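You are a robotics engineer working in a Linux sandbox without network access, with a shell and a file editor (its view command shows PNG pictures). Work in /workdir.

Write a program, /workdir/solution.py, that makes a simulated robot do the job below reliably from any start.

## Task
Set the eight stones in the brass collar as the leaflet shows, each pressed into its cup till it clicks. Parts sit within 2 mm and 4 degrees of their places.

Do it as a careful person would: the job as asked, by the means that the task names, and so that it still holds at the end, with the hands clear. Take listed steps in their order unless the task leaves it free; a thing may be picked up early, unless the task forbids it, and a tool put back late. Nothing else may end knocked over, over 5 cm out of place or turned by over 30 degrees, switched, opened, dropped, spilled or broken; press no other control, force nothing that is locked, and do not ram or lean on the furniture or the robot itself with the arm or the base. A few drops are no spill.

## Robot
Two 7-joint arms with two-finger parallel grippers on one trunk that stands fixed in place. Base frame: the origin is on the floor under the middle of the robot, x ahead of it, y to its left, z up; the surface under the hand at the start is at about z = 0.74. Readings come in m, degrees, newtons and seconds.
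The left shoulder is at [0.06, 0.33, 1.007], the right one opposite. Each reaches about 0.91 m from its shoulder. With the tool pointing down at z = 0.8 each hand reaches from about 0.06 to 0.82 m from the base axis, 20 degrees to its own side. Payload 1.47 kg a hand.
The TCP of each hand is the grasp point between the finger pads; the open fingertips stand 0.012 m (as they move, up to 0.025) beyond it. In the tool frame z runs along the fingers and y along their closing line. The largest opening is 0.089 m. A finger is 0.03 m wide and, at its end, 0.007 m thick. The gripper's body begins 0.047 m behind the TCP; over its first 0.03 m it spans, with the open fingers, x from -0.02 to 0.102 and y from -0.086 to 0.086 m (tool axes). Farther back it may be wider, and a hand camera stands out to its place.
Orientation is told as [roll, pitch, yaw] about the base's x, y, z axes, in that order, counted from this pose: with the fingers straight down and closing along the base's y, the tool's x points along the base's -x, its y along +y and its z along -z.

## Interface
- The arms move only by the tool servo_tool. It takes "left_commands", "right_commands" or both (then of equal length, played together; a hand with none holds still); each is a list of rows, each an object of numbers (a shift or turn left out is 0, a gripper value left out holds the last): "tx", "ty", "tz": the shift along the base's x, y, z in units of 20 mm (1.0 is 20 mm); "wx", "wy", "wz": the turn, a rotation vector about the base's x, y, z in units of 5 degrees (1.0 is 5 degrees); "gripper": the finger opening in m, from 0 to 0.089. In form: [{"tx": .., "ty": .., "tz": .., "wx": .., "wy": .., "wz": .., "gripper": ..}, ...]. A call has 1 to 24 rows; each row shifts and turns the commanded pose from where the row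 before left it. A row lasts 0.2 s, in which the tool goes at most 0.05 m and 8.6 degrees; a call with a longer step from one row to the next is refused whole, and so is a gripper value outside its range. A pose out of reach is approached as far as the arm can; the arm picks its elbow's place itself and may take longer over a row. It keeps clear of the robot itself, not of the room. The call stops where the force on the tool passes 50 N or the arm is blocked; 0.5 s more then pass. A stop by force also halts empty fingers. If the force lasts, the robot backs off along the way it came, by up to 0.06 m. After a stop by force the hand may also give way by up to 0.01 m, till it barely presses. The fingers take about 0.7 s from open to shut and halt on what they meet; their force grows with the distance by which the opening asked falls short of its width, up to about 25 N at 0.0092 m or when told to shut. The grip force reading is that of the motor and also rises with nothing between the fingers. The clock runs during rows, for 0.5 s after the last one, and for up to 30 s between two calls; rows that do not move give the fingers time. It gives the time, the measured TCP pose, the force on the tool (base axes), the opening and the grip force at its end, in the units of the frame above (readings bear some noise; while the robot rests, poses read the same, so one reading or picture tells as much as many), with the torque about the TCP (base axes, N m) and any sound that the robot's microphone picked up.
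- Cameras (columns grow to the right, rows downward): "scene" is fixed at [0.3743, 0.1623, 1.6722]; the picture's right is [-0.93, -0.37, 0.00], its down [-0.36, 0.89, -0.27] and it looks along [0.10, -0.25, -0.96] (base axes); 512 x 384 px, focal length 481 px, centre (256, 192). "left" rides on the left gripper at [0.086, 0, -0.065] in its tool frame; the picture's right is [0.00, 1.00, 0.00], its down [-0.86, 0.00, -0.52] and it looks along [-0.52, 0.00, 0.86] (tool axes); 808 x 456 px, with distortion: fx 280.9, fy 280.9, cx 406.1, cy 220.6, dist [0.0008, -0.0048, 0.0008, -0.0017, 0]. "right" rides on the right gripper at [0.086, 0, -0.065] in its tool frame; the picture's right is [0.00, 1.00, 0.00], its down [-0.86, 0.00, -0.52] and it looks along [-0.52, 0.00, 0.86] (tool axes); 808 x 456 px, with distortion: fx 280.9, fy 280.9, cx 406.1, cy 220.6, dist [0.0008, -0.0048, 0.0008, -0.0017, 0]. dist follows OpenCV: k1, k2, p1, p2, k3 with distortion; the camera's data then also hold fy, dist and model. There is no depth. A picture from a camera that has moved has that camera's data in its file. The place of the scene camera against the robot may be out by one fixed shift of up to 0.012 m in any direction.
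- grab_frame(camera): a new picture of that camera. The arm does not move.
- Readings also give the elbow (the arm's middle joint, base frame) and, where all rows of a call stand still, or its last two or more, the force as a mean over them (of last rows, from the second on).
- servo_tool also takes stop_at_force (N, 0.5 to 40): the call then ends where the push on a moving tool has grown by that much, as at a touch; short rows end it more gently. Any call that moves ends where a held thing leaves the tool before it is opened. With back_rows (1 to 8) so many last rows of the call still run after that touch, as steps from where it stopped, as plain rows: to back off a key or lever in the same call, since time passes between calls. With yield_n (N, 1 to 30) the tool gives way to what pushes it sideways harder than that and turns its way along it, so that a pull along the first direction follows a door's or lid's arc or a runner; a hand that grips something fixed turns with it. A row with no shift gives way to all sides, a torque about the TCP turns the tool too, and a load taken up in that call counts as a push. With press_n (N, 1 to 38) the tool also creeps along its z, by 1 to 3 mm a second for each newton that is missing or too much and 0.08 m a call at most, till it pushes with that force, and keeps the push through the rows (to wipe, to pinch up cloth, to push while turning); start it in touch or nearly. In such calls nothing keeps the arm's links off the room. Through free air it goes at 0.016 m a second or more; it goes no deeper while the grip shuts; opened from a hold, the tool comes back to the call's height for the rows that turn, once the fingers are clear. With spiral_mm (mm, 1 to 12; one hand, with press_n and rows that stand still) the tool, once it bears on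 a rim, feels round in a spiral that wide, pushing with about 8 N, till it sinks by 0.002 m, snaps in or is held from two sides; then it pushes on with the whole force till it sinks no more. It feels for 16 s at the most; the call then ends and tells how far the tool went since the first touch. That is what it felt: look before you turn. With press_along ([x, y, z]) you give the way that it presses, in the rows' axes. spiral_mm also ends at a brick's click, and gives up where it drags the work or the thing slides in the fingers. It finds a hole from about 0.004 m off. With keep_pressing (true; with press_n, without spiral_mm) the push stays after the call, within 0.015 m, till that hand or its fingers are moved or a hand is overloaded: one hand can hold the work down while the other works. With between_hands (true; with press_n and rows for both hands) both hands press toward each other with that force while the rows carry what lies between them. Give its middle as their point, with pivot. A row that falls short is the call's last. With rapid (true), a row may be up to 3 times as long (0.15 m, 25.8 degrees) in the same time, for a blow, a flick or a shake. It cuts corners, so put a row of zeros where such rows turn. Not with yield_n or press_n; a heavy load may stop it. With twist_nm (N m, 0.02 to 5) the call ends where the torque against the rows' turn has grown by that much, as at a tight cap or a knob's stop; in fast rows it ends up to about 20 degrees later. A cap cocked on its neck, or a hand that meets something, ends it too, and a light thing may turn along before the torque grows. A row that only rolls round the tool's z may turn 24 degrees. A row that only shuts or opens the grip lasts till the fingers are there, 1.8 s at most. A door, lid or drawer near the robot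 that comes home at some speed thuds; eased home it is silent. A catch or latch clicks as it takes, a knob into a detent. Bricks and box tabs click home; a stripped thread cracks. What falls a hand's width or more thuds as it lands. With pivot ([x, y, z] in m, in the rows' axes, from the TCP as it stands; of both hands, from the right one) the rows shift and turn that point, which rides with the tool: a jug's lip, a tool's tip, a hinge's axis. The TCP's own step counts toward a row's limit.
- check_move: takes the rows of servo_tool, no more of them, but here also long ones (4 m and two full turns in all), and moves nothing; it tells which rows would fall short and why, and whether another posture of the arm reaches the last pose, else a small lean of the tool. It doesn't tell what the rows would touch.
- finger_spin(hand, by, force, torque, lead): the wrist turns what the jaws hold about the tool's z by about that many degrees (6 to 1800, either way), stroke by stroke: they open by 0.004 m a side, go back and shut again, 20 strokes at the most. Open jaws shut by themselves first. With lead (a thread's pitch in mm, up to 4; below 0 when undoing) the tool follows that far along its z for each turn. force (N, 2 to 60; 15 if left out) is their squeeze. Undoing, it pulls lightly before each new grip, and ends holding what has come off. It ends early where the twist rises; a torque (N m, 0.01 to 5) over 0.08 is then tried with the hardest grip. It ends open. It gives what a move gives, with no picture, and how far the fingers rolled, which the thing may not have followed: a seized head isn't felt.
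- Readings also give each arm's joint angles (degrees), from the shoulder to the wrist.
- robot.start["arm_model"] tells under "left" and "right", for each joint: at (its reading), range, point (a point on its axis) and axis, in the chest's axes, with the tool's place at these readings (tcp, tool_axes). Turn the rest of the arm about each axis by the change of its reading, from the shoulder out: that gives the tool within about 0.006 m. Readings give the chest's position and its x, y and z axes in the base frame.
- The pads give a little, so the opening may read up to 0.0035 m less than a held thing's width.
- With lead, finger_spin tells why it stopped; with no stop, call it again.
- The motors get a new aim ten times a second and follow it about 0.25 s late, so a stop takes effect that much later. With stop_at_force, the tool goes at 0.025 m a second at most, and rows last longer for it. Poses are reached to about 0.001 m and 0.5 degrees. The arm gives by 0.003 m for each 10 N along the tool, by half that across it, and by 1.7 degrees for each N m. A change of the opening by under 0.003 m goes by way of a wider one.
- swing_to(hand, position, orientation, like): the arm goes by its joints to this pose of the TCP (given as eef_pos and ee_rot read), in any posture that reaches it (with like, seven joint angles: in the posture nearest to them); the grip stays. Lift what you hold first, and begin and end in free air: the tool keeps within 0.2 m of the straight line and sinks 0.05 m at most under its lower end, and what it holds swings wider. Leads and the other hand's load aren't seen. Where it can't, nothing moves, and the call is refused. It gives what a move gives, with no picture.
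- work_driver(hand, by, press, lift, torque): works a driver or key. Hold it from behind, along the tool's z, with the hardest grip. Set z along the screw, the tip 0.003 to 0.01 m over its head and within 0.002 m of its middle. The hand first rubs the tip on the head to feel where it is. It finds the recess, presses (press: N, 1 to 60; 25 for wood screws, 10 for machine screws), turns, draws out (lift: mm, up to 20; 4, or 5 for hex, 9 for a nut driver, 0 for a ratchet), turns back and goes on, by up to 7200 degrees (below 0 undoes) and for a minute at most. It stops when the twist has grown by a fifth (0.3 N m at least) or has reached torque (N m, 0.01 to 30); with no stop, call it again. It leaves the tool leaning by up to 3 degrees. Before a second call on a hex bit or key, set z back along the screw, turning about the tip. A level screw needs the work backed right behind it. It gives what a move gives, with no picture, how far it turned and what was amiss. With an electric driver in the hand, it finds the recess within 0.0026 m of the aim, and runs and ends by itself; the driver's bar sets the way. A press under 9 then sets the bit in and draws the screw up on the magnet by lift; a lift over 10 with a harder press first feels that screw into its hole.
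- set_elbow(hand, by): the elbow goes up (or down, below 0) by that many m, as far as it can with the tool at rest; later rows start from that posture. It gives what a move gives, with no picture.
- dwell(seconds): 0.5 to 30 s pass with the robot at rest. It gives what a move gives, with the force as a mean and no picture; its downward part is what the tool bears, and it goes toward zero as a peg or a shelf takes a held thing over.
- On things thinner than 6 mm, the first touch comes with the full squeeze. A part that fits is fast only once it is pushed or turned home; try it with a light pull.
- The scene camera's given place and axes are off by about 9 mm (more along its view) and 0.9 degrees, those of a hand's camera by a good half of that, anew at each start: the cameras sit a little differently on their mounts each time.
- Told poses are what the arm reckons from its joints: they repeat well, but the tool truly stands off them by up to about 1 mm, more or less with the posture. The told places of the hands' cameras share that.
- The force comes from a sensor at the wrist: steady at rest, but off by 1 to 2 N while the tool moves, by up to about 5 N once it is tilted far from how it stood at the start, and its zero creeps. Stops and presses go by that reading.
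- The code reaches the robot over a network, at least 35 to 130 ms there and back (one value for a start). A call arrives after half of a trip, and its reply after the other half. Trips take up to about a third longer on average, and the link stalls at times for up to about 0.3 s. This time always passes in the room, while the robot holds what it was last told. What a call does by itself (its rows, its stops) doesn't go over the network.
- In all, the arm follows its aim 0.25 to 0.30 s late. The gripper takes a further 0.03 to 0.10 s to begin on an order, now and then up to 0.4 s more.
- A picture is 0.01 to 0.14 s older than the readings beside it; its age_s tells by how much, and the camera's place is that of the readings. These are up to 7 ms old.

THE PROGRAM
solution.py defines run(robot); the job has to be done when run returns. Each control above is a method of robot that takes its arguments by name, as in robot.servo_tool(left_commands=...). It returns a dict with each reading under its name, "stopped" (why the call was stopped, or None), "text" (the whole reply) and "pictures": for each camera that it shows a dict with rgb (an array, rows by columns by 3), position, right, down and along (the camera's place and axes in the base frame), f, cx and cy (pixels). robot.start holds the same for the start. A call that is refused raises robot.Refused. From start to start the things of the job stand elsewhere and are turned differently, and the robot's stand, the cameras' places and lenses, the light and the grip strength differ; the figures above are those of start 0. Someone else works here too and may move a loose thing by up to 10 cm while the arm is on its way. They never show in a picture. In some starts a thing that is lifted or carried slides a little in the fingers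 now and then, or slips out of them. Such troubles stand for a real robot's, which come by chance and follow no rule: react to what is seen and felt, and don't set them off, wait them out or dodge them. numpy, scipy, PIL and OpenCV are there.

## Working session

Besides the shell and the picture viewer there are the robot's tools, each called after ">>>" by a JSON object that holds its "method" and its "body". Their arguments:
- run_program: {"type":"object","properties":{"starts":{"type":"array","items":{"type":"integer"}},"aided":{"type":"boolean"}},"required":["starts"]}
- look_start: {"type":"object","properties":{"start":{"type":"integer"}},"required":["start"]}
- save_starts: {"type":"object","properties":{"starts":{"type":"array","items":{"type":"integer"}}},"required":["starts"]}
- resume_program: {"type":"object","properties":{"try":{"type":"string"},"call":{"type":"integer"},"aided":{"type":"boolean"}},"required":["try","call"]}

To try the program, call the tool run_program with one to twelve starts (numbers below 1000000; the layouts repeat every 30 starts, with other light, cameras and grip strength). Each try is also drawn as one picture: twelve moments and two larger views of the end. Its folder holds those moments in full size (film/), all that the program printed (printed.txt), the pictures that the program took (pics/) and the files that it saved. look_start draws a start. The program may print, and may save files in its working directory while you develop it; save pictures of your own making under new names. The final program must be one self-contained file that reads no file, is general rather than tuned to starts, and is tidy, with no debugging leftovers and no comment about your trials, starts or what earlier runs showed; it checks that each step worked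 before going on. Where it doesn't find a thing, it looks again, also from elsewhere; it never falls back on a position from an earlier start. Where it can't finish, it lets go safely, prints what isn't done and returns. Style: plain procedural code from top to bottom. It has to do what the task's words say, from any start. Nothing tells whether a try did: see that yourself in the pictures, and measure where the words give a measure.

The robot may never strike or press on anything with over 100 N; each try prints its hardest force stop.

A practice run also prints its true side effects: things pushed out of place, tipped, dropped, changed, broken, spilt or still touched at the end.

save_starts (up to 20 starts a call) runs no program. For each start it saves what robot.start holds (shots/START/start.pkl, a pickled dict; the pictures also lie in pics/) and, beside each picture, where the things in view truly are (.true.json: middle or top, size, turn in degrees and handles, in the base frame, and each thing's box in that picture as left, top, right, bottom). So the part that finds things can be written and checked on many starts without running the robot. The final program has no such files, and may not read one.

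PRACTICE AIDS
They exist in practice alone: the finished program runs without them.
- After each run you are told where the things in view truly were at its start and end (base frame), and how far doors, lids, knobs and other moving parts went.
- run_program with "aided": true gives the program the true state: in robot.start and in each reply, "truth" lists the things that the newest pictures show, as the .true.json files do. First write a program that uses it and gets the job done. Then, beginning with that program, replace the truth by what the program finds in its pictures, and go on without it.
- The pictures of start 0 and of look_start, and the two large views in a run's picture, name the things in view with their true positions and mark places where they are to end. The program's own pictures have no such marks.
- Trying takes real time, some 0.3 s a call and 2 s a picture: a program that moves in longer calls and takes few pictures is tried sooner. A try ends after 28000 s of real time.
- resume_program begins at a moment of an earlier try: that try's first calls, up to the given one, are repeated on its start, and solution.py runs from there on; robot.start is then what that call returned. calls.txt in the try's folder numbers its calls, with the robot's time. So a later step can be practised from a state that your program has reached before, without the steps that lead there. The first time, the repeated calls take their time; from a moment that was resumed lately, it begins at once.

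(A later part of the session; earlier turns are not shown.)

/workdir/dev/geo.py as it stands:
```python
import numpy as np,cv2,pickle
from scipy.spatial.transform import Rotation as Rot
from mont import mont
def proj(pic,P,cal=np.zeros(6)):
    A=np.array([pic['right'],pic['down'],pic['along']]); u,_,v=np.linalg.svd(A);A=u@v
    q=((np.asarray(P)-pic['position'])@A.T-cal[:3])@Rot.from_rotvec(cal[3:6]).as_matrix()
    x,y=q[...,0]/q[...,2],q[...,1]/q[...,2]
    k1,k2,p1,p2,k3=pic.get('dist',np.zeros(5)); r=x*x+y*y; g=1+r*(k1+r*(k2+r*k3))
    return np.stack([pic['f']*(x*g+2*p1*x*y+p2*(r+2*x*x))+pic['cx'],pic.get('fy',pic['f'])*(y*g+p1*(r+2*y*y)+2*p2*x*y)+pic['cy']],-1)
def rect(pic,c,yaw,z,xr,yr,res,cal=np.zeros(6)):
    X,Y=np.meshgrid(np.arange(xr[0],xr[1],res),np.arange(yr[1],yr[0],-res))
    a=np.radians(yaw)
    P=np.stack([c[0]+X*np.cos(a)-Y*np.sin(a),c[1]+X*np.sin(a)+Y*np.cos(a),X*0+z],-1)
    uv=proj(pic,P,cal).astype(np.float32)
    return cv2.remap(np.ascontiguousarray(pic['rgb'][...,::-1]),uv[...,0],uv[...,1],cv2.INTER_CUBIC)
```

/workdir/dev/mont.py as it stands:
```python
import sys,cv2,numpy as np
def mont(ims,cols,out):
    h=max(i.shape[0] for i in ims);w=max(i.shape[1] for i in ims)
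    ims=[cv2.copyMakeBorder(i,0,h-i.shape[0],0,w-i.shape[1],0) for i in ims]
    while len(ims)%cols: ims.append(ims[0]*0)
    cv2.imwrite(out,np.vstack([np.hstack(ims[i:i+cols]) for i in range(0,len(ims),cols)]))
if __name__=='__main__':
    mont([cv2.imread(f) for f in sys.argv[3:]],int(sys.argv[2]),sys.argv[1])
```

>>> {"method": "run_program", "body": {"starts": [0], "aided": true}}

```text
start 0: the program ran to its end; ended at 78 s after 80 calls; force stops 0; side effects: none; picture: runs/005_start0/film.png
truly, at the start (base frame, m): brass collar middle [0.459, -0.058, 0.743], turned 140.0 degrees; red carnelian stone middle [0.656, -0.179, 0.748], turned -137.0 degrees; teal turquoise stone middle [0.639, -0.01, 0.747], turned -60.0 degrees; teal turquoise stone middle [0.479, -0.248, 0.747], turned 101.0 degrees; purple amethyst stone middle [0.424, -0.216, 0.747], turned -45.0 degrees; purple amethyst stone middle [0.58, 0.259, 0.747], turned -20.0 degrees; green malachite stone middle [0.595, 0.163, 0.746], turned -41.0 degrees; green malachite stone middle [0.352, 0.154, 0.746], turned -17.0 degrees; blue lapis stone middle [0.664, 0.063, 0.747], turned -114.0 degrees
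truly, at the end (base frame, m): brass collar middle [0.458, -0.053, 0.743], turned 137.0 degrees; red carnelian stone middle [0.493, -0.016, 0.75], turned -140.0 degrees; teal turquoise stone middle [0.639, -0.01, 0.747], turned -60.0 degrees; teal turquoise stone middle [0.466, 0.002, 0.749], turned 80.0 degrees; purple amethyst stone middle [0.424, -0.216, 0.747], turned -45.0 degrees; purple amethyst stone middle [0.58, 0.259, 0.747], turned -20.0 degrees; green malachite stone middle [0.595, 0.163, 0.746], turned -41.0 degrees; green malachite stone middle [0.352, 0.154, 0.746], turned -17.0 degrees; blue lapis stone middle [0.664, 0.063, 0.747], turned -114.0 degrees; leaflet middle [0.826, -0.058, 0.873], turned -98.0 degrees
746]}, {'name': 'red carnelian stone', 'centre': [0.493, -0.016, 0.75], 'size': [0.026, 0.026, 0.015], 'yaw': -140.0, 'tilt': 0, 'foot_top_z': [0.742, 0.758]}, {'name': 'teal turquoise stone', 'centre': [0.639, -0.01, 0.747], 'size': [0.022, 0.022, 0.015], 'yaw': -60.0, 'tilt': 0, 'foot_top_z': [0.74, 0.755]}, {'name': 'teal turquoise stone', 'centre': [0.466, 0.002, 0.749], 'size': [0.022, 0.022, 0.015], 'yaw': 80.0, 'tilt': 0, 'foot_top_z': [0.742, 0.757]}, {'name': 'purple amethyst stone', 'centre': [0.424, -0.216, 0.747], 'size': [0.018, 0.018, 0.014], 'yaw': -45.0, 'tilt': 0, 'foot_top_z': [0.74, 0.754]}, {'name': 'purple amethyst stone', 'centre': [0.58, 0.259, 0.747], 'size': [0.018, 0.018, 0.014], 'yaw': -20.0, 'tilt': 0, 'foot_top_z': [0.74, 0.754]}, {'name': 'green malachite stone', 'centre': [0.595, 0.163, 0.746], 'size': [0.014, 0.014, 0.013], 'yaw': -41.0, 'tilt': 0, 'foot_top_z': [0.74, 0.753]}, {'name': 'green malachite stone', 'centre': [0.352, 0.154, 0.746], 'size': [0.014, 0.014, 0.013], 'yaw': -17.0, 'tilt': 0, 'foot_top_z':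 [0.74, 0.753]}, {'name': 'blue lapis stone', 'centre': [0.664, 0.063, 0.747], 'size': [0.02, 0.02, 0.014], 'yaw': -114.0, 'tilt': 0, 'foot_top_z': [0.74, 0.754]}, {'name': 'leaflet', 'centre': [0.826, -0.058, 0.873], 'size': [0.42, 0.193, 0.265], 'yaw': -98.0, 'tilt': 0, 'foot_top_z': [0.74, 1.005]}]
 t 71.4 [0.4663, -0.0042, 0.7966] [0.1, 0.0, -19.3] F [-0.5, -0.4, -0.4] T [0.06, -0.06, 0.01] w 0.032 0.2 stop None {}
[0.3846 0.0234 0.8616]
 t 72.2 [0.4673, -0.0036, 0.7964] [0.1, 0.0, -19.3] F [-0.4, -0.4, -0.4] T [0.06, -0.06, 0.01] w 0.032 0.0 stop None {}
[0.3857 0.0239 0.8617]
 t 73.1 [0.4672, -0.0036, 0.7963] [0.1, 0.0, -19.3] F [-0.6, -0.3, -0.6] T [0.04, -0.08, 0.0] w 0.032 0.0 stop None {}
[0.3856 0.0239 0.8617]
 t 74.0 [0.4672, -0.0036, 0.7964] [0.1, 0.0, -19.3] F [-0.3, -0.2, -0.3] T [0.03, -0.05, 0.0] w 0.032 0.0 stop None {}
[0.3856 0.0239 0.8617]
 t 74.8 [0.4672, -0.0036, 0.7964] [0.1, 0.0, -19.3] F [-0.5, -0.4, -0.4] T [0.06, -0.07, 0.0] w 0.032 0.1 stop None {}
[0.3856 0.0239 0.8617]
 t 75.7 [0.4672, -0.0036, 0.7964] [0.1, 0.0, -19.3] F [-0.2, -0.3, -0.3] T [0.04, -0.03, 0.0] w 0.032 0.0 stop None {}
[0.3856 0.0239 0.8617]
 t 76.6 [0.4681, -0.0032, 0.7967] [0.1, 0.0, -19.3] F [-0.3, -0.3, -0.4] T [0.04, -0.05, 0.0] w 0.032 0.0 stop None {}
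[0.387  0.0243 0.8617]
 t 77.5 [0.4679, -0.0033, 0.7965] [0.1, 0.0, -19.3] F [-0.4, -0.2, -0.5] T [0.03, -0.05, 0.0] w 0.032 0.2 stop None {}
[0.3868 0.0243 0.8616]
```

```bash
cd /workdir; cut -c1-700 $(ls -d runs/*|tail -1)/printed.txt
```

```text
down t 6.2 [0.656, -0.1787, 0.7709] [0.2, 0.1, -0.1] F [0.2, 0.0, 0.5] T [0.0, 0.02, 0.0] w 0.046 0.0 stop None {}
shut t 8.2 [0.6559, -0.1795, 0.7705] [0.1, 0.1, -0.1] F [-0.1, -0.4, -0.2] T [0.05, -0.01, 0.0] w 0.026 24.6 stop None {}
up t 9.5 [0.6562, -0.179, 0.7998] [0.2, 0.1, -0.1] F [-0.2, -0.4, -0.3] T [0.06, -0.02, 0.0] w 0.026 24.8 stop None {}
hover t 12.8 [0.4939, -0.0191, 0.7804] [0.2, 0.2, -0.1] F [0.0, -0.2, -0.7] T [0.03, 0.01, 0.0] w 0.026 25.1 stop None {}
0.7780 t 13.6 [0.494, -0.0192, 0.7783] [0.2, 0.2, -0.1] F [0.2, -0.2, -0.6] T [0.04, 0.03, 0.0] w 0.026 24.8 stop None {}
0.7770 t 14.4 [0.4937, -0.0191, 0.7774] [0.2, 0.2, -0.1] F [0.0, -0.3, -0.5] T [0.05, -0.01, 0.01] w 0.026 24.8 stop None {}
0.7760 t 15.2 [0.4937, -0.0191, 0.7762] [0.2, 0.2, -0.1] F [0.0, -0.4, -0.5] T [0.05, 0.0, 0.0] w 0.026 24.7 stop None {}
0.7750 t 16.1 [0.4938, -0.019, 0.7752] [0.2, 0.2, -0.1] F [-0.2, -0.1, 0.2] T [0.06, 0.0, 0.0] w 0.026 24.4 stop None {}
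0.7740 t 17.0 [0.4934, -0.0188, 0.7738] [0.2, 0.2, -0.1] F [0.0, 0.0, 0.4] T [0.06, 0.03, 0.0] w 0.026 24.7 stop None {}
0.7730 t 17.8 [0.4936, -0.0188, 0.7736] [0.2, 0.2, -0.1] F [-0.2, -0.6, 1.9] T [0.1, 0.01, 0.0] w 0.026 24.9 stop None {}
0.7720 t 18.6 [0.4933, -0.0189, 0.7727] [0.2, 0.2, -0.1] F [-0.8, -0.7, 3.2] T [0.04, 0.02, 0.0] w 0.026 25.4 stop None {'heard': 'snap'}
0.7710 t 19.4 [0.4933, -0.0189, 0.7727] [0.2, 0.2, -0.1] F [-1.0, -1.3, 4.5] T [0.04, 0.08, 0.0] w 0.026 25.2 stop None {}
0.7700 t 20.2 [0.4933, -0.0189, 0.7727] [0.2, 0.2, -0.1] F [-2.1, -1.8, 6.7] T [0.01, 0.07, 0.0] w 0.026 24.5 stop None {}
0.7690 t 21.1 [0.4933, -0.0189, 0.7727] [0.2, 0.2, -0.1] F [-3.1, -2.3, 8.4] T [-0.02, 0.07, 0.0] w 0.026 24.7 stop None {}
0.7680 t 21.9 [0.4933, -0.0189, 0.7727] [0.2, 0.2, -0.1] F [-4.2, -2.9, 10.5] T [-0.05, 0.07, 0.0] w 0.026 25.1 stop None {}
0.7670 t 22.7 [0.4933, -0.0189, 0.7727] [0.2, 0.2, -0.1] F [-4.9, -3.5, 12.4] T [-0.08, 0.1, 0.0] w 0.026 24.7 stop None {}
0.7660 t 23.5 [0.4934, -0.0189, 0.7727] [0.2, 0.2, -0.1] F [-5.7, -4.3, 14.5] T [-0.07, 0.14, 0.0] w 0.026 24.9 stop None {}
0.7650 t 24.3 [0.4934, -0.0188, 0.7727] [0.2, 0.2, -0.1] F [-6.9, -4.9, 16.4] T [-0.07, 0.11, -0.01] w 0.026 24.8 stop None {}
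0.7640 t 25.1 [0.4934, -0.0188, 0.7727] [0.2, 0.2, -0.1] F [-7.7, -5.3, 18.4] T [-0.11, 0.12, -0.01] w 0.026 24.1 stop None {}
0.7630 t 25.9 [0.4936, -0.0187, 0.7724] [0.2, 0.1, -0.2] F [-7.6, -5.8, 19.4] T [-0.07, 0.16, -0.01] w 0.026 24.9 stop None {}
0.7620 t 26.7 [0.494, -0.0188, 0.7721] [0.2, 0.1, -0.2] F [-7.7, -5.6, 19.2] T [-0.11, 0.15, -0.02] w 0.026 24.4 stop None {}
 t 27.6 [0.493, -0.0194, 0.7719] [0.2, 0.1, -0.1] F [0.4, -0.3, 0.7] T [0.07, -0.02, 0.01] w 0.0255 24.5 stop None {}
 t 28.4 [0.4936, -0.0191, 0.7732] [0.2, 0.2, -0.1] F [-0.2, -0.5, -2.2] T [0.11, -0.05, 0.0] w 0.0255 25.1 stop None {}
 t 29.2 [0.4941, -0.0189, 0.7719] [0.2, 0.1, -0.1] F [-0.6, -0.4, -1.0] T [0.05, -0.09, 0.0] w 0.0255 24.7 stop None {}
[{'name': 'brass collar', 'centre': [0.46, -0.059, 0.743], 'size': [0.164, 0.198, 0.007], 'yaw': 139.0, 'tilt': 0, 'foot_top_z': [0.739, 0.746]}, {'name': 'red carnelian stone', 'centre': [0.494, -0.02, 0.75], 'size': [0.026, 0.026, 0.015], 'yaw': -137.0, 'tilt': 0, 'foot_top_z': [0.742, 0.758]}, {'name': 'teal turquoise stone', 'centre': [0.639, -0.01, 0.747], 'size': [0.022, 0.022, 0.015], 'yaw': -60.0, 'tilt': 0, 'foot_top_z': [0.74, 0.755]}, {'name': 'teal turquoise stone', 'centre': [0.479, -0.248, 0.747], 'size': [0.022, 0.022, 0.015], 'yaw': 101.0, 'tilt': 0, 'foot_top_z': [0.74, 0.755]}, {'name': 'purple amethyst stone', 'centre': [0.424, -0.216, 0.747], 'size': [0.018, 0.018, 0.014]
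down t 34.1 [0.4786, -0.2484, 0.7707] [0.1, 0.2, -0.1] F [-0.2, -0.3, -0.6] T [0.03, -0.02, 0.01] w 0.042 0.0 stop None {}
shut t 36.2 [0.4788, -0.2483, 0.7708] [0.1, 0.1, -0.1] F [-0.2, -0.3, -0.2] T [0.04, -0.03, 0.0] w 0.0215 24.8 stop None {}
up t 37.5 [0.4789, -0.2483, 0.7998] [0.1, 0.1, -0.1] F [-0.2, 0.0, -0.6] T [0.0, -0.02, 0.0] w 0.0215 24.5 stop None {}
hover t 42.4 [0.4654, -0.0008, 0.7799] [0.0, 0.0, -19.2] F [-0.1, -0.5, -0.2] T [0.08, -0.01, 0.0] w 0.0215 24.8 stop None {}
0.7780 t 43.2 [0.4653, -0.0006, 0.7787] [0.0, 0.0, -19.2] F [0.1, -0.4, -0.7] T [0.06, 0.03, 0.01] w 0.0215 25.0 stop None {}
0.7770 t 44.0 [0.4654, -0.0006, 0.7774] [0.0, 0.0, -19.2] F [-0.3, -0.3, -0.5] T [0.04, -0.04, 0.0] w 0.0215 25.0 stop None {}
0.7760 t 44.8 [0.4656, -0.0006, 0.7769] [0.0, 0.0, -19.2] F [-0.2, -0.6, 0.5] T [0.04, -0.03, 0.0] w 0.0215 25.1 stop None {}
0.7750 t 45.6 [0.4657, -0.0008, 0.7766] [0.0, 0.0, -19.2] F [-1.1, -1.5, 3.8] T [0.0, 0.02, 0.01] w 0.0215 25.2 stop None {}
0.7740 t 46.4 [0.4658, -0.0014, 0.7763] [0.0, 0.0, -19.2] F [-1.4, -1.6, 4.3] T [-0.03, 0.01, 0.0] w 0.0215 24.8 stop None {}
0.7730 t 47.2 [0.4657, -0.001, 0.774] [-0.1, 0.0, -19.2] F [0.1, -1.9, 2.4] T [-0.04, 0.0, 0.0] w 0.0215 25.1 stop None {}
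0.7720 t 48.1 [0.4657, -0.001, 0.7732] [0.1, 0.1, -19.2] F [-0.7, -1.8, 2.7] T [0.08, 0.01, 0.0] w 0.0215 25.0 stop None {'heard': 'snap'}
0.7710 t 48.9 [0.4657, -0.001, 0.7732] [0.1, 0.0, -19.2] F [-1.2, -2.4, 4.4] T [0.06, 0.04, 0.01] w 0.0215 24.8 stop None {}
0.7700 t 49.7 [0.4657, -0.001, 0.7732] [0.1, 0.0, -19.2] F [-2.1, -3.1, 6.5] T [0.04, 0.04, 0.01] w 0.0215 25.1 stop None {}
0.7690 t 50.5 [0.4657, -0.001, 0.7732] [0.1, 0.0, -19.2] F [-2.8, -4.0, 8.7] T [0.04, 0.08, 0.0] w 0.0215 24.9 stop None {}
spiral t 67.3 [0.4655, 0.0029, 0.7723] [0.2, 0.0, -20.0] F [-4.0, 1.2, 7.4] T [-0.02, 0.06, -0.01] w 0.0215 24.4 stop None {'the right tool went since the first touch': [-0.0002, 0.0038, -0.0009]}
[{'name': 'brass collar', 'centre': [0.458, -0.053, 0.743], 'size': [0.164, 0.198, 0.007], 'yaw': 137.0, 'tilt': 0, 'foot_top_z': [0.739, 0.746]}, {'name': 'red carnelian stone', 'centre': [0.493, -0.016, 0.75], 'size': [0.026, 0.026, 0.015], 'yaw': -140.0, 'tilt': 0, 'foot_top_z': [0.742, 0.758]}, {'name': 'teal turquoise stone', 'centre': [0.639, -0.01, 0.747], 'size': [0.022, 0.022, 0.015], 'yaw': -60.0, 'tilt': 0, 'foot_top_z': [0.74, 0.755]}, {'name': 'teal turquoise stone', 'centre': [0.466, 0.002, 0.749], 'size': [0.022, 0.022, 0.015], 'yaw': 80.0, 'tilt': 0, 'foot_top_z': [0.742, 0.757]}, {'name': 'purple amethyst stone', 'centre': [0.424, -0.216, 0.747], 'size': [0.018, 0.018, 0.014
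 t 71.4 [0.4663, -0.0042, 0.7966] [0.1, 0.0, -19.3] F [-0.5, -0.4, -0.4] T [0.06, -0.06, 0.01] w 0.032 0.2 stop None {}
[0.3846 0.0234 0.8616]
 t 72.2 [0.4673, -0.0036, 0.7964] [0.1, 0.0, -19.3] F [-0.4, -0.4, -0.4] T [0.06, -0.06, 0.01] w 0.032 0.0 stop None {}
[0.3857 0.0239 0.8617]
 t 73.1 [0.4672, -0.0036, 0.7963] [0.1, 0.0, -19.3] F [-0.6, -0.3, -0.6] T [0.04, -0.08, 0.0] w 0.032 0.0 stop None {}
[0.3856 0.0239 0.8617]
 t 74.0 [0.4672, -0.0036, 0.7964] [0.1, 0.0, -19.3] F [-0.3, -0.2, -0.3] T [0.03, -0.05, 0.0] w 0.032 0.0 stop None {}
[0.3856 0.0239 0.8617]
 t 74.8 [0.4672, -0.0036, 0.7964] [0.1, 0.0, -19.3] F [-0.5, -0.4, -0.4] T [0.06, -0.07, 0.0] w 0.032 0.1 stop None {}
[0.3856 0.0239 0.8617]
 t 75.7 [0.4672, -0.0036, 0.7964] [0.1, 0.0, -19.3] F [-0.2, -0.3, -0.3] T [0.04, -0.03, 0.0] w 0.032 0.0 stop None {}
[0.3856 0.0239 0.8617]
 t 76.6 [0.4681, -0.0032, 0.7967] [0.1, 0.0, -19.3] F [-0.3, -0.3, -0.4] T [0.04, -0.05, 0.0] w 0.032 0.0 stop None {}
[0.387  0.0243 0.8617]
 t 77.5 [0.4679, -0.0033, 0.7965] [0.1, 0.0, -19.3] F [-0.4, -0.2, -0.5] T [0.03, -0.05, 0.0] w 0.032 0.2 stop None {}
[0.3868 0.0243 0.8616]
```

```bash
cd /workdir/dev; cat > col.py <<'E'
from geo import *
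import json,collections
np.set_printoptions(suppress=True,precision=2,linewidth=170)
D=collections.defaultdict(list);TT=[]
plot=np.full((900,900,3),255,np.uint8)
for s in range(30):
    st=pickle.load(open(f'../shots/{s}/start.pkl','rb'))
    for c in ('left','right'):
        p=st['pictures'][c];rgb=cv2.GaussianBlur(p['rgb'].astype(np.float32),(0,0),.7)
        X,Y=np.meshgrid(np.arange(.42,.62,.01),np.arange(-.35,.35,.01));u=proj(p,np.stack([X,Y,X*0+.74],-1)).reshape(-1,2).round().astype(int)
        u=u[(u[:,0]>=0)&(u[:,0]<808)&(u[:,1]>=0)&(u[:,1]<255)]
        tb=np.median(rgb[u[:,1],u[:,0]],0);TT.append(np.r_[tb[1],np.log(tb[[0,2]]/tb[1])])
        n=rgb/tb+.05
        t=np.log(n[...,[0,2]]/n[...,1:2])
        def add(k,u):
            u=u[(u[:,0]>=0)&(u[:,0]<808)&(u[:,1]>=0)&(u[:,1]<(255 if k!='finger' else 456))]
            if len(u)<5:return
            v=t[u[:,1],u[:,0]];D[k].append(np.c_[v,n[u[:,1],u[:,0],1]])
            for a,b in v[::3]: cv2.circle(plot,(int(450+a*200),int(450-b*200)),1,dict(table=(128,128,128),finger=(0,0,0),red=(0,0,255),teal=(200,200,0),purple=(200,0,150),green=(0,160,0),blue=(255,0,0),brass=(0,180,230))[k],-1)
        add('table',u[::5]);add('finger',np.array([[x,y] for x in(270,530) for y in range(320,340,2)]))
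        for th in json.load(open(f'../shots/{s}/pics/000_{c}.true.json'))['things']:
            k=th['name'].split()[0]
            if 'stone' in th['name']:
                b=th['box'];cx,cy=(b[0]+b[2])/2,(b[1]+b[3])/2;w,h=(b[2]-b[0])*.3,(b[3]-b[1])*.3
                add(k,np.array([[x,y] for x in range(b[0],b[2]) for y in range(b[1],b[3]) if ((x-cx)/w)**2+((y-cy)/h)**2<1]+[[-1,-1]]))
            if k=='brass':
                a=np.radians(th['yaw']+np.linspace(-55,55,60));a0=np.radians(th['yaw']);O=np.array(th['centre'])+.034*np.array([-np.sin(a0),np.cos(a0),0])
                add(k,proj(p,O+.082*np.stack([np.sin(a),-np.cos(a),0*a],-1)).round().astype(int))
print(np.percentile(TT,[0,10,50,90,100],axis=0).T)
for k,v in D.items():
    v=np.vstack(v);h=np.degrees(np.arctan2(v[:,1],v[:,0]));h=(h+110)%360-110
    print(k,'hue',np.percentile(h,[1,5,50,95,99]),'mag',np.percentile(np.hypot(v[:,0],v[:,1]),[1,5,50,95]),'G',np.percentile(v[:,2],[1,50,99]))
cv2.imwrite('a.png',plot)
L=pickle.load(open('../runs/005_start0/log.pkl','rb'))
mont([cv2.resize(l['pic']['rgb'][215:345,320:490,::-1],None,fx=3,fy=3,interpolation=cv2.INTER_CUBIC) for l in [L[i] for i in (0,1,3,5,6,7,9,12)]],4,'b.png')
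E
python3 col.py 2>&1 | grep -v -e Warn -e 'add(k'
```

```text
Traceback (most recent call last):
  File "/workdir/dev/col.py", line 24, in <module>
    b=th['box'];cx,cy=(b[0]+b[2])/2,(b[1]+b[3])/2;w,h=(b[2]-b[0])*.3,(b[3]-b[1])*.3
      ~~^^^^^^^
KeyError: 'box'
```

View /workdir/dev/a.png

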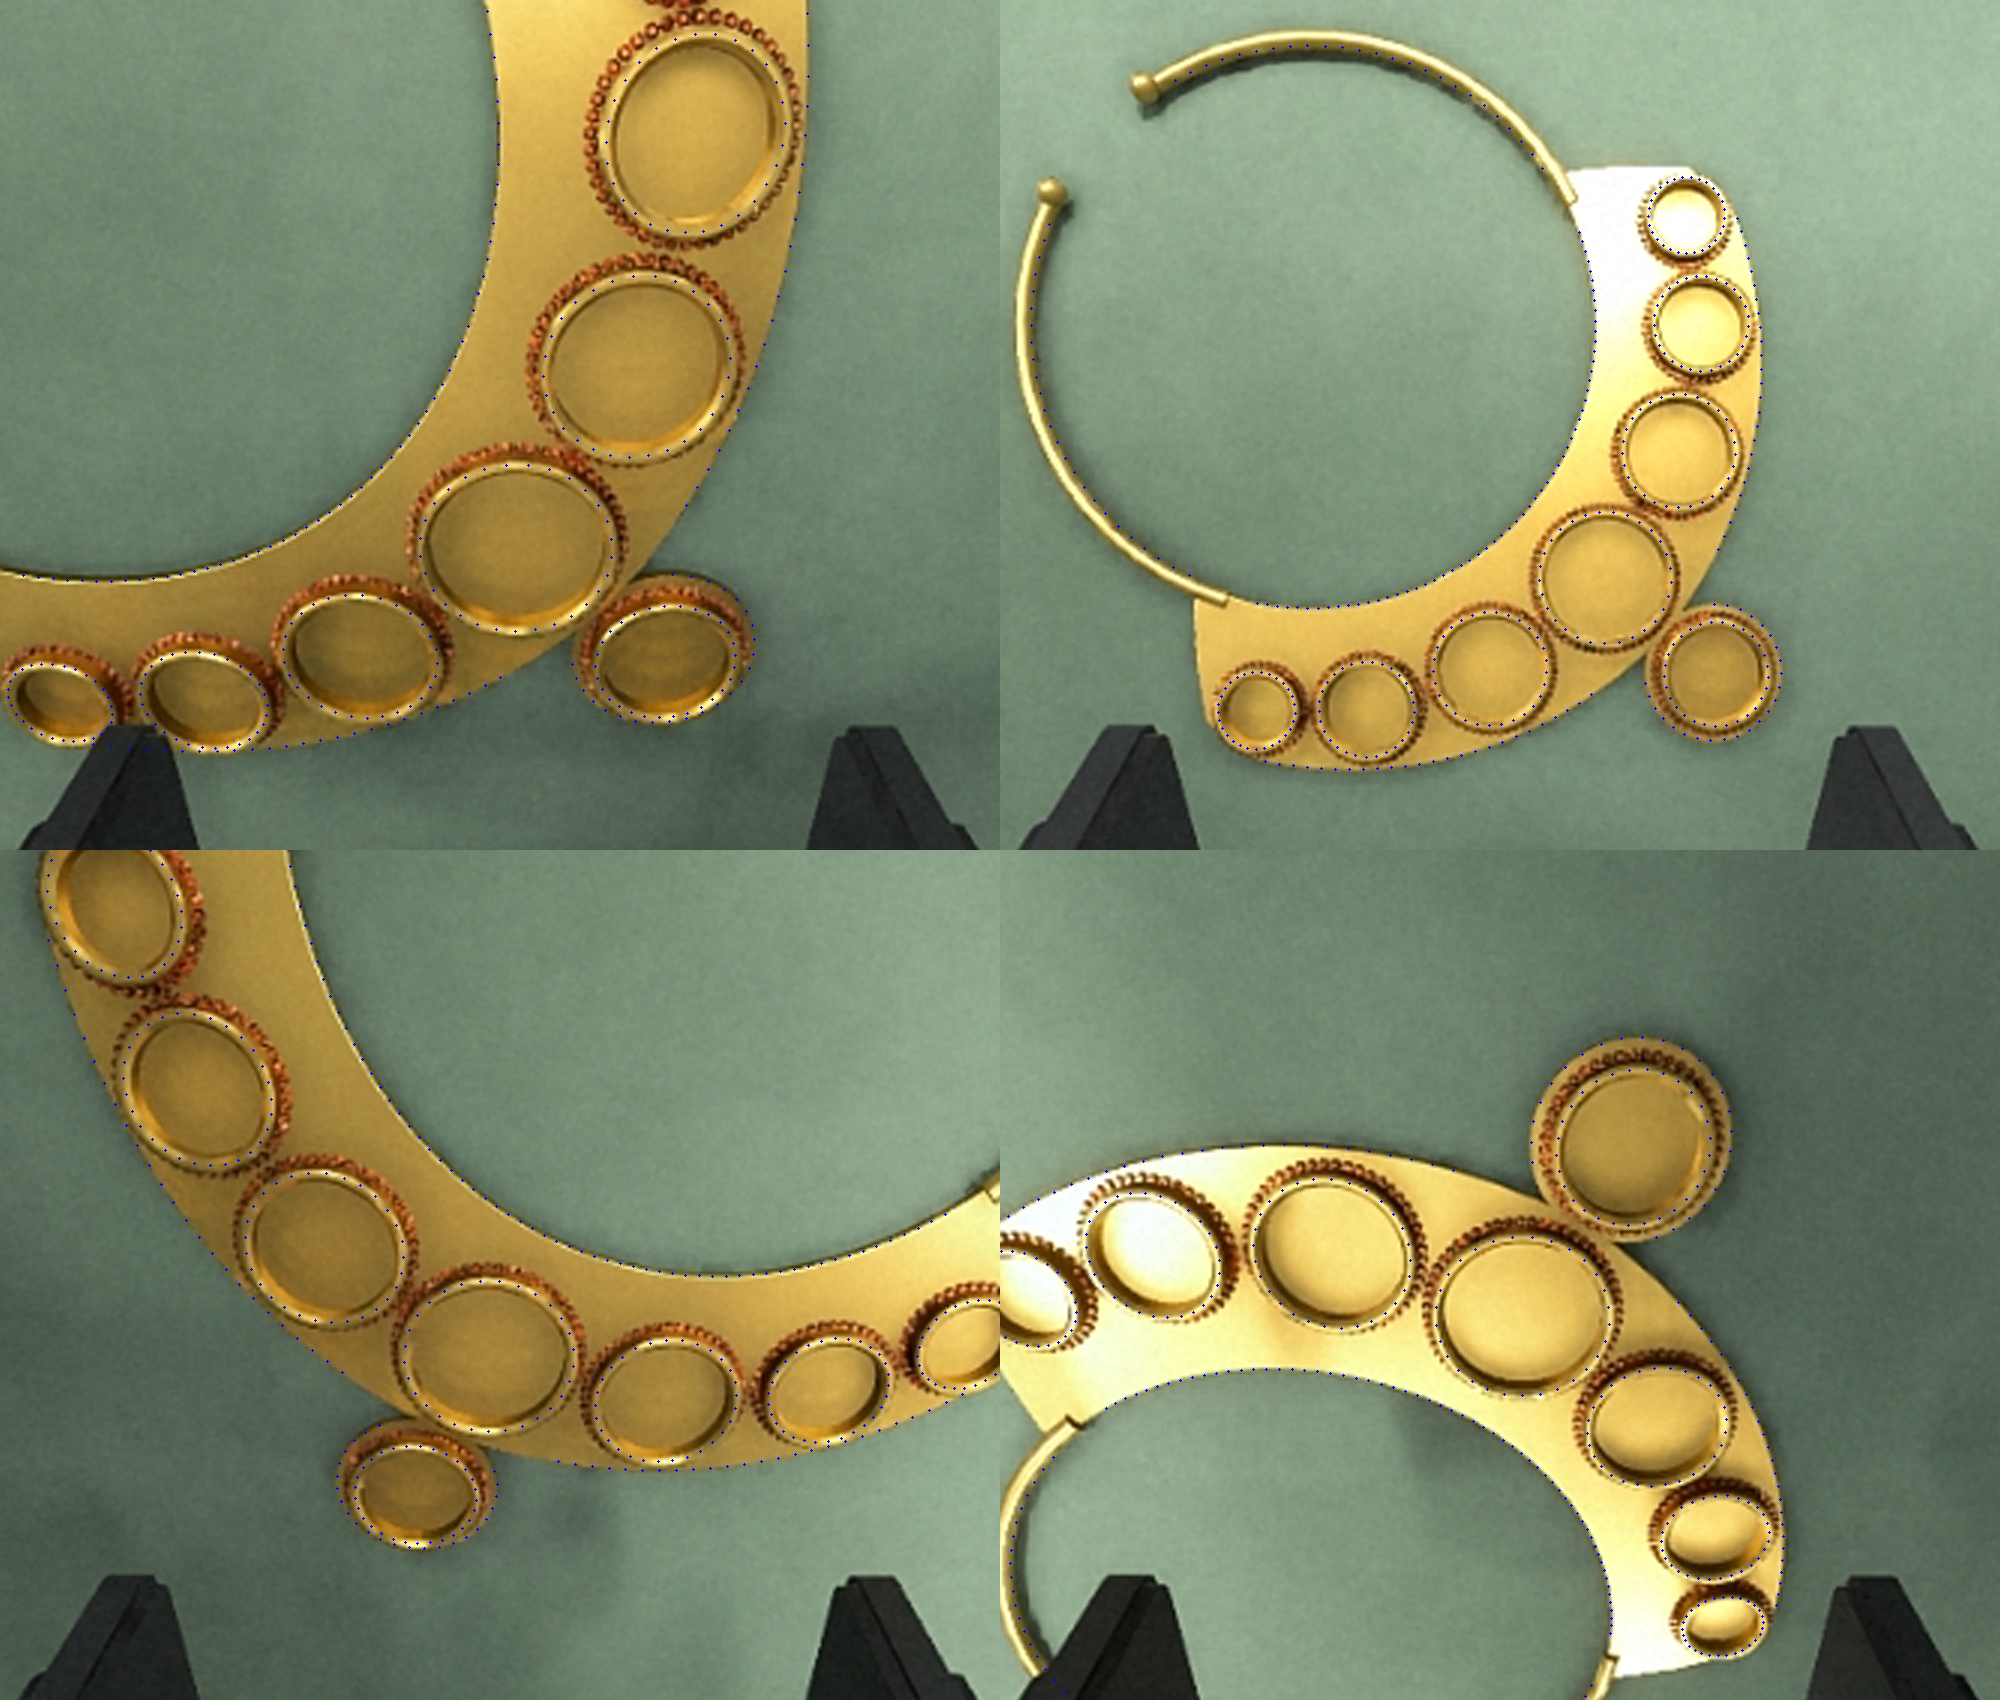

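View /workdir/dev/b.png

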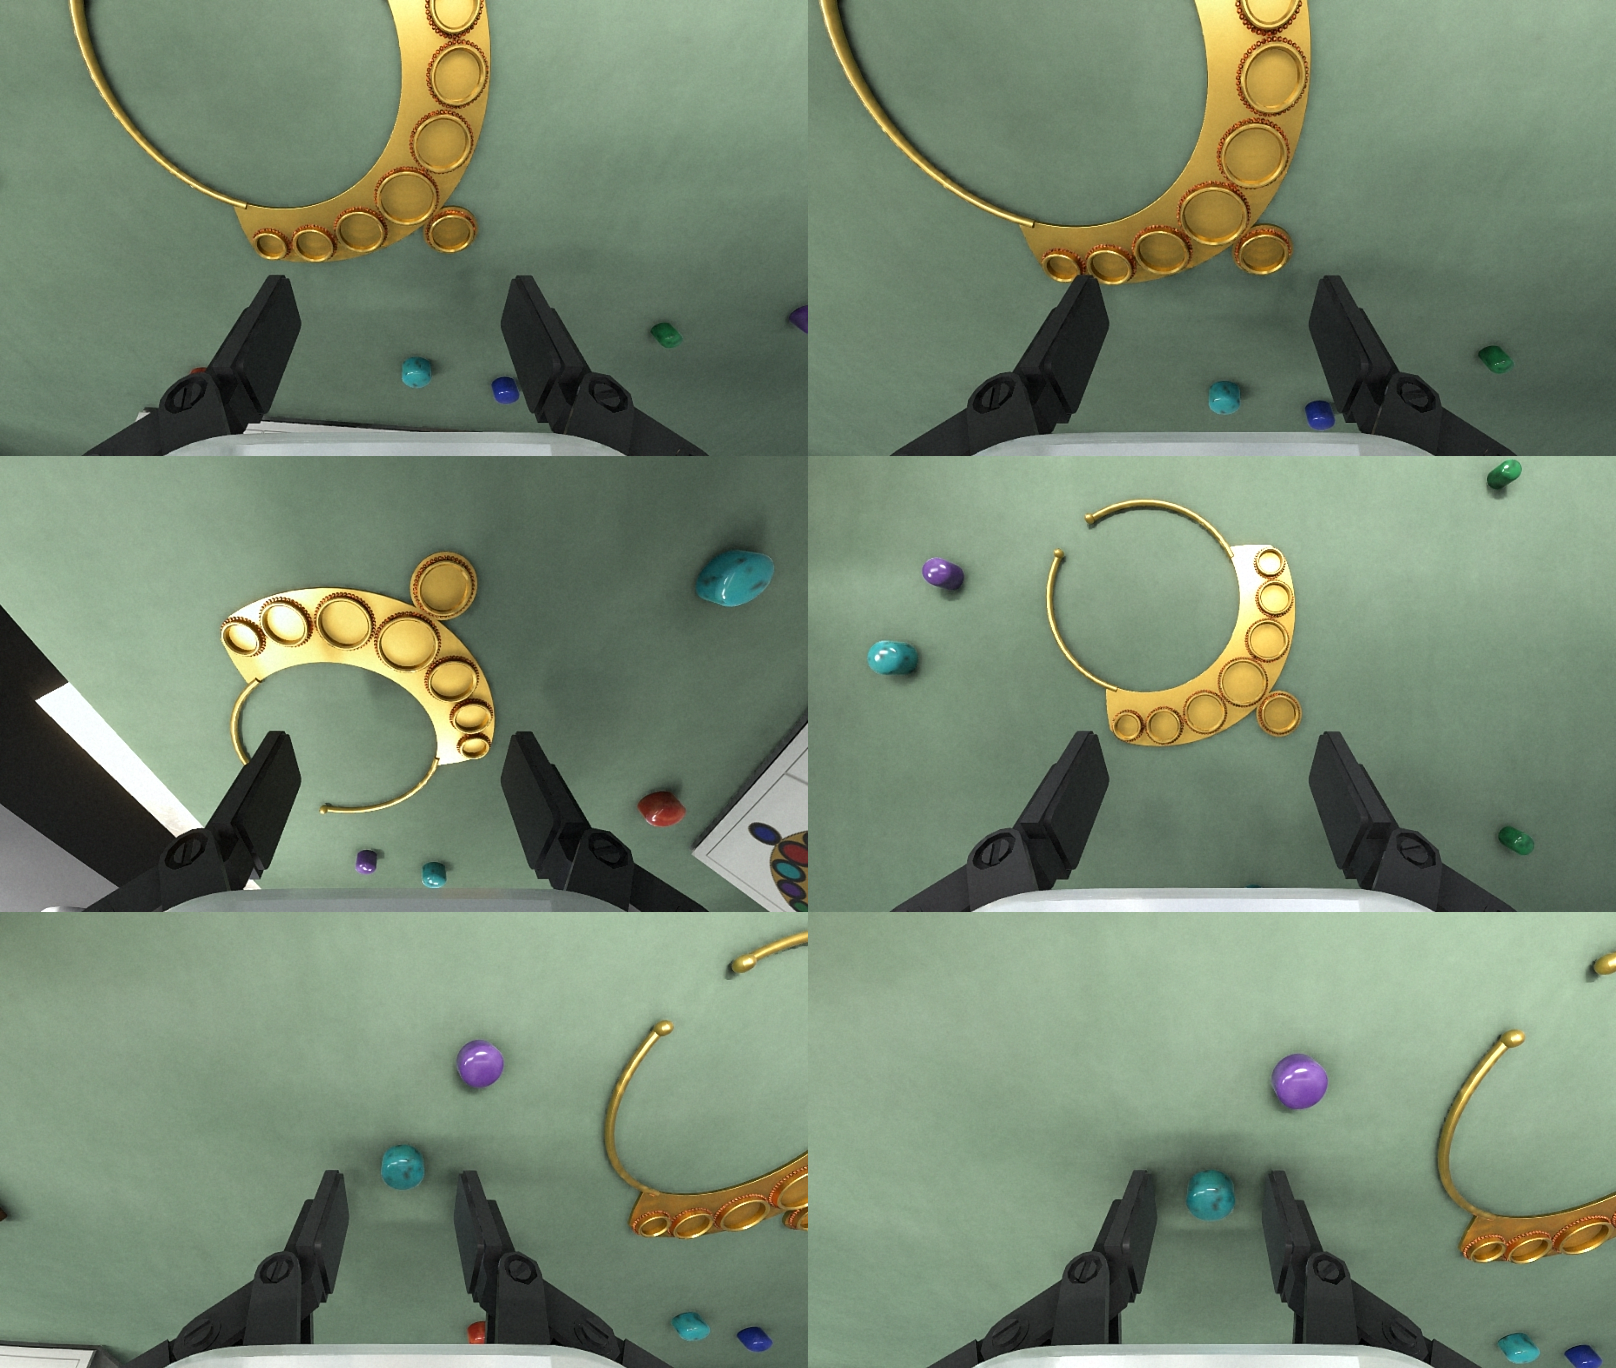

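```bash
cd /workdir/dev; rm -f a.png b.png; sed -i "s/if 'stone' in th\['name'\]:/if 'stone' in th['name'] and 'box' in th:/" col.py; python3 col.py 2>&1 | grep -v -e Warn -e 'add(k'
```

```text
[[ 86.83 116.01 146.99 167.66 189.84]
 [ -0.24  -0.19  -0.14  -0.09   0.04]
 [ -0.32  -0.26  -0.21  -0.14  -0.08]]
table hue [-96.78 -57.09 130.72 223.47 241.87] mag [0.   0.   0.01 0.33] G [0.42 1.05 1.31]
finger hue [-87.92 -23.68  41.72 108.31 226.52] mag [0.01 0.03 0.11 0.2 ] G [0.11 0.25 1.27]
brass hue [-66.88 -63.04 -57.24 -31.84  53.3 ] mag [0.16 0.24 0.66 0.94] G [0.39 0.86 2.13]
teal hue [103.2  136.75 166.91 172.24 175.58] mag [0.2  0.27 0.75 0.92] G [0.5  1.16 1.82]
purple hue [55.93 56.86 58.27 60.72 62.25] mag [0.43 0.54 0.85 1.07] G [0.25 0.54 1.36]
green hue [141.55 189.81 203.22 210.43 215.1 ] mag [0.1  0.2  0.69 0.96] G [0.33 0.84 1.57]
blue hue [ 70.75  77.98  95.66 101.79 104.71] mag [0.36 0.48 0.96 1.12] G [0.24 0.45 1.53]
red hue [-22.09 -18.57  -8.94  15.75  30.07] mag [0.34 0.48 1.   1.33] G [0.24 0.52 1.53]
```

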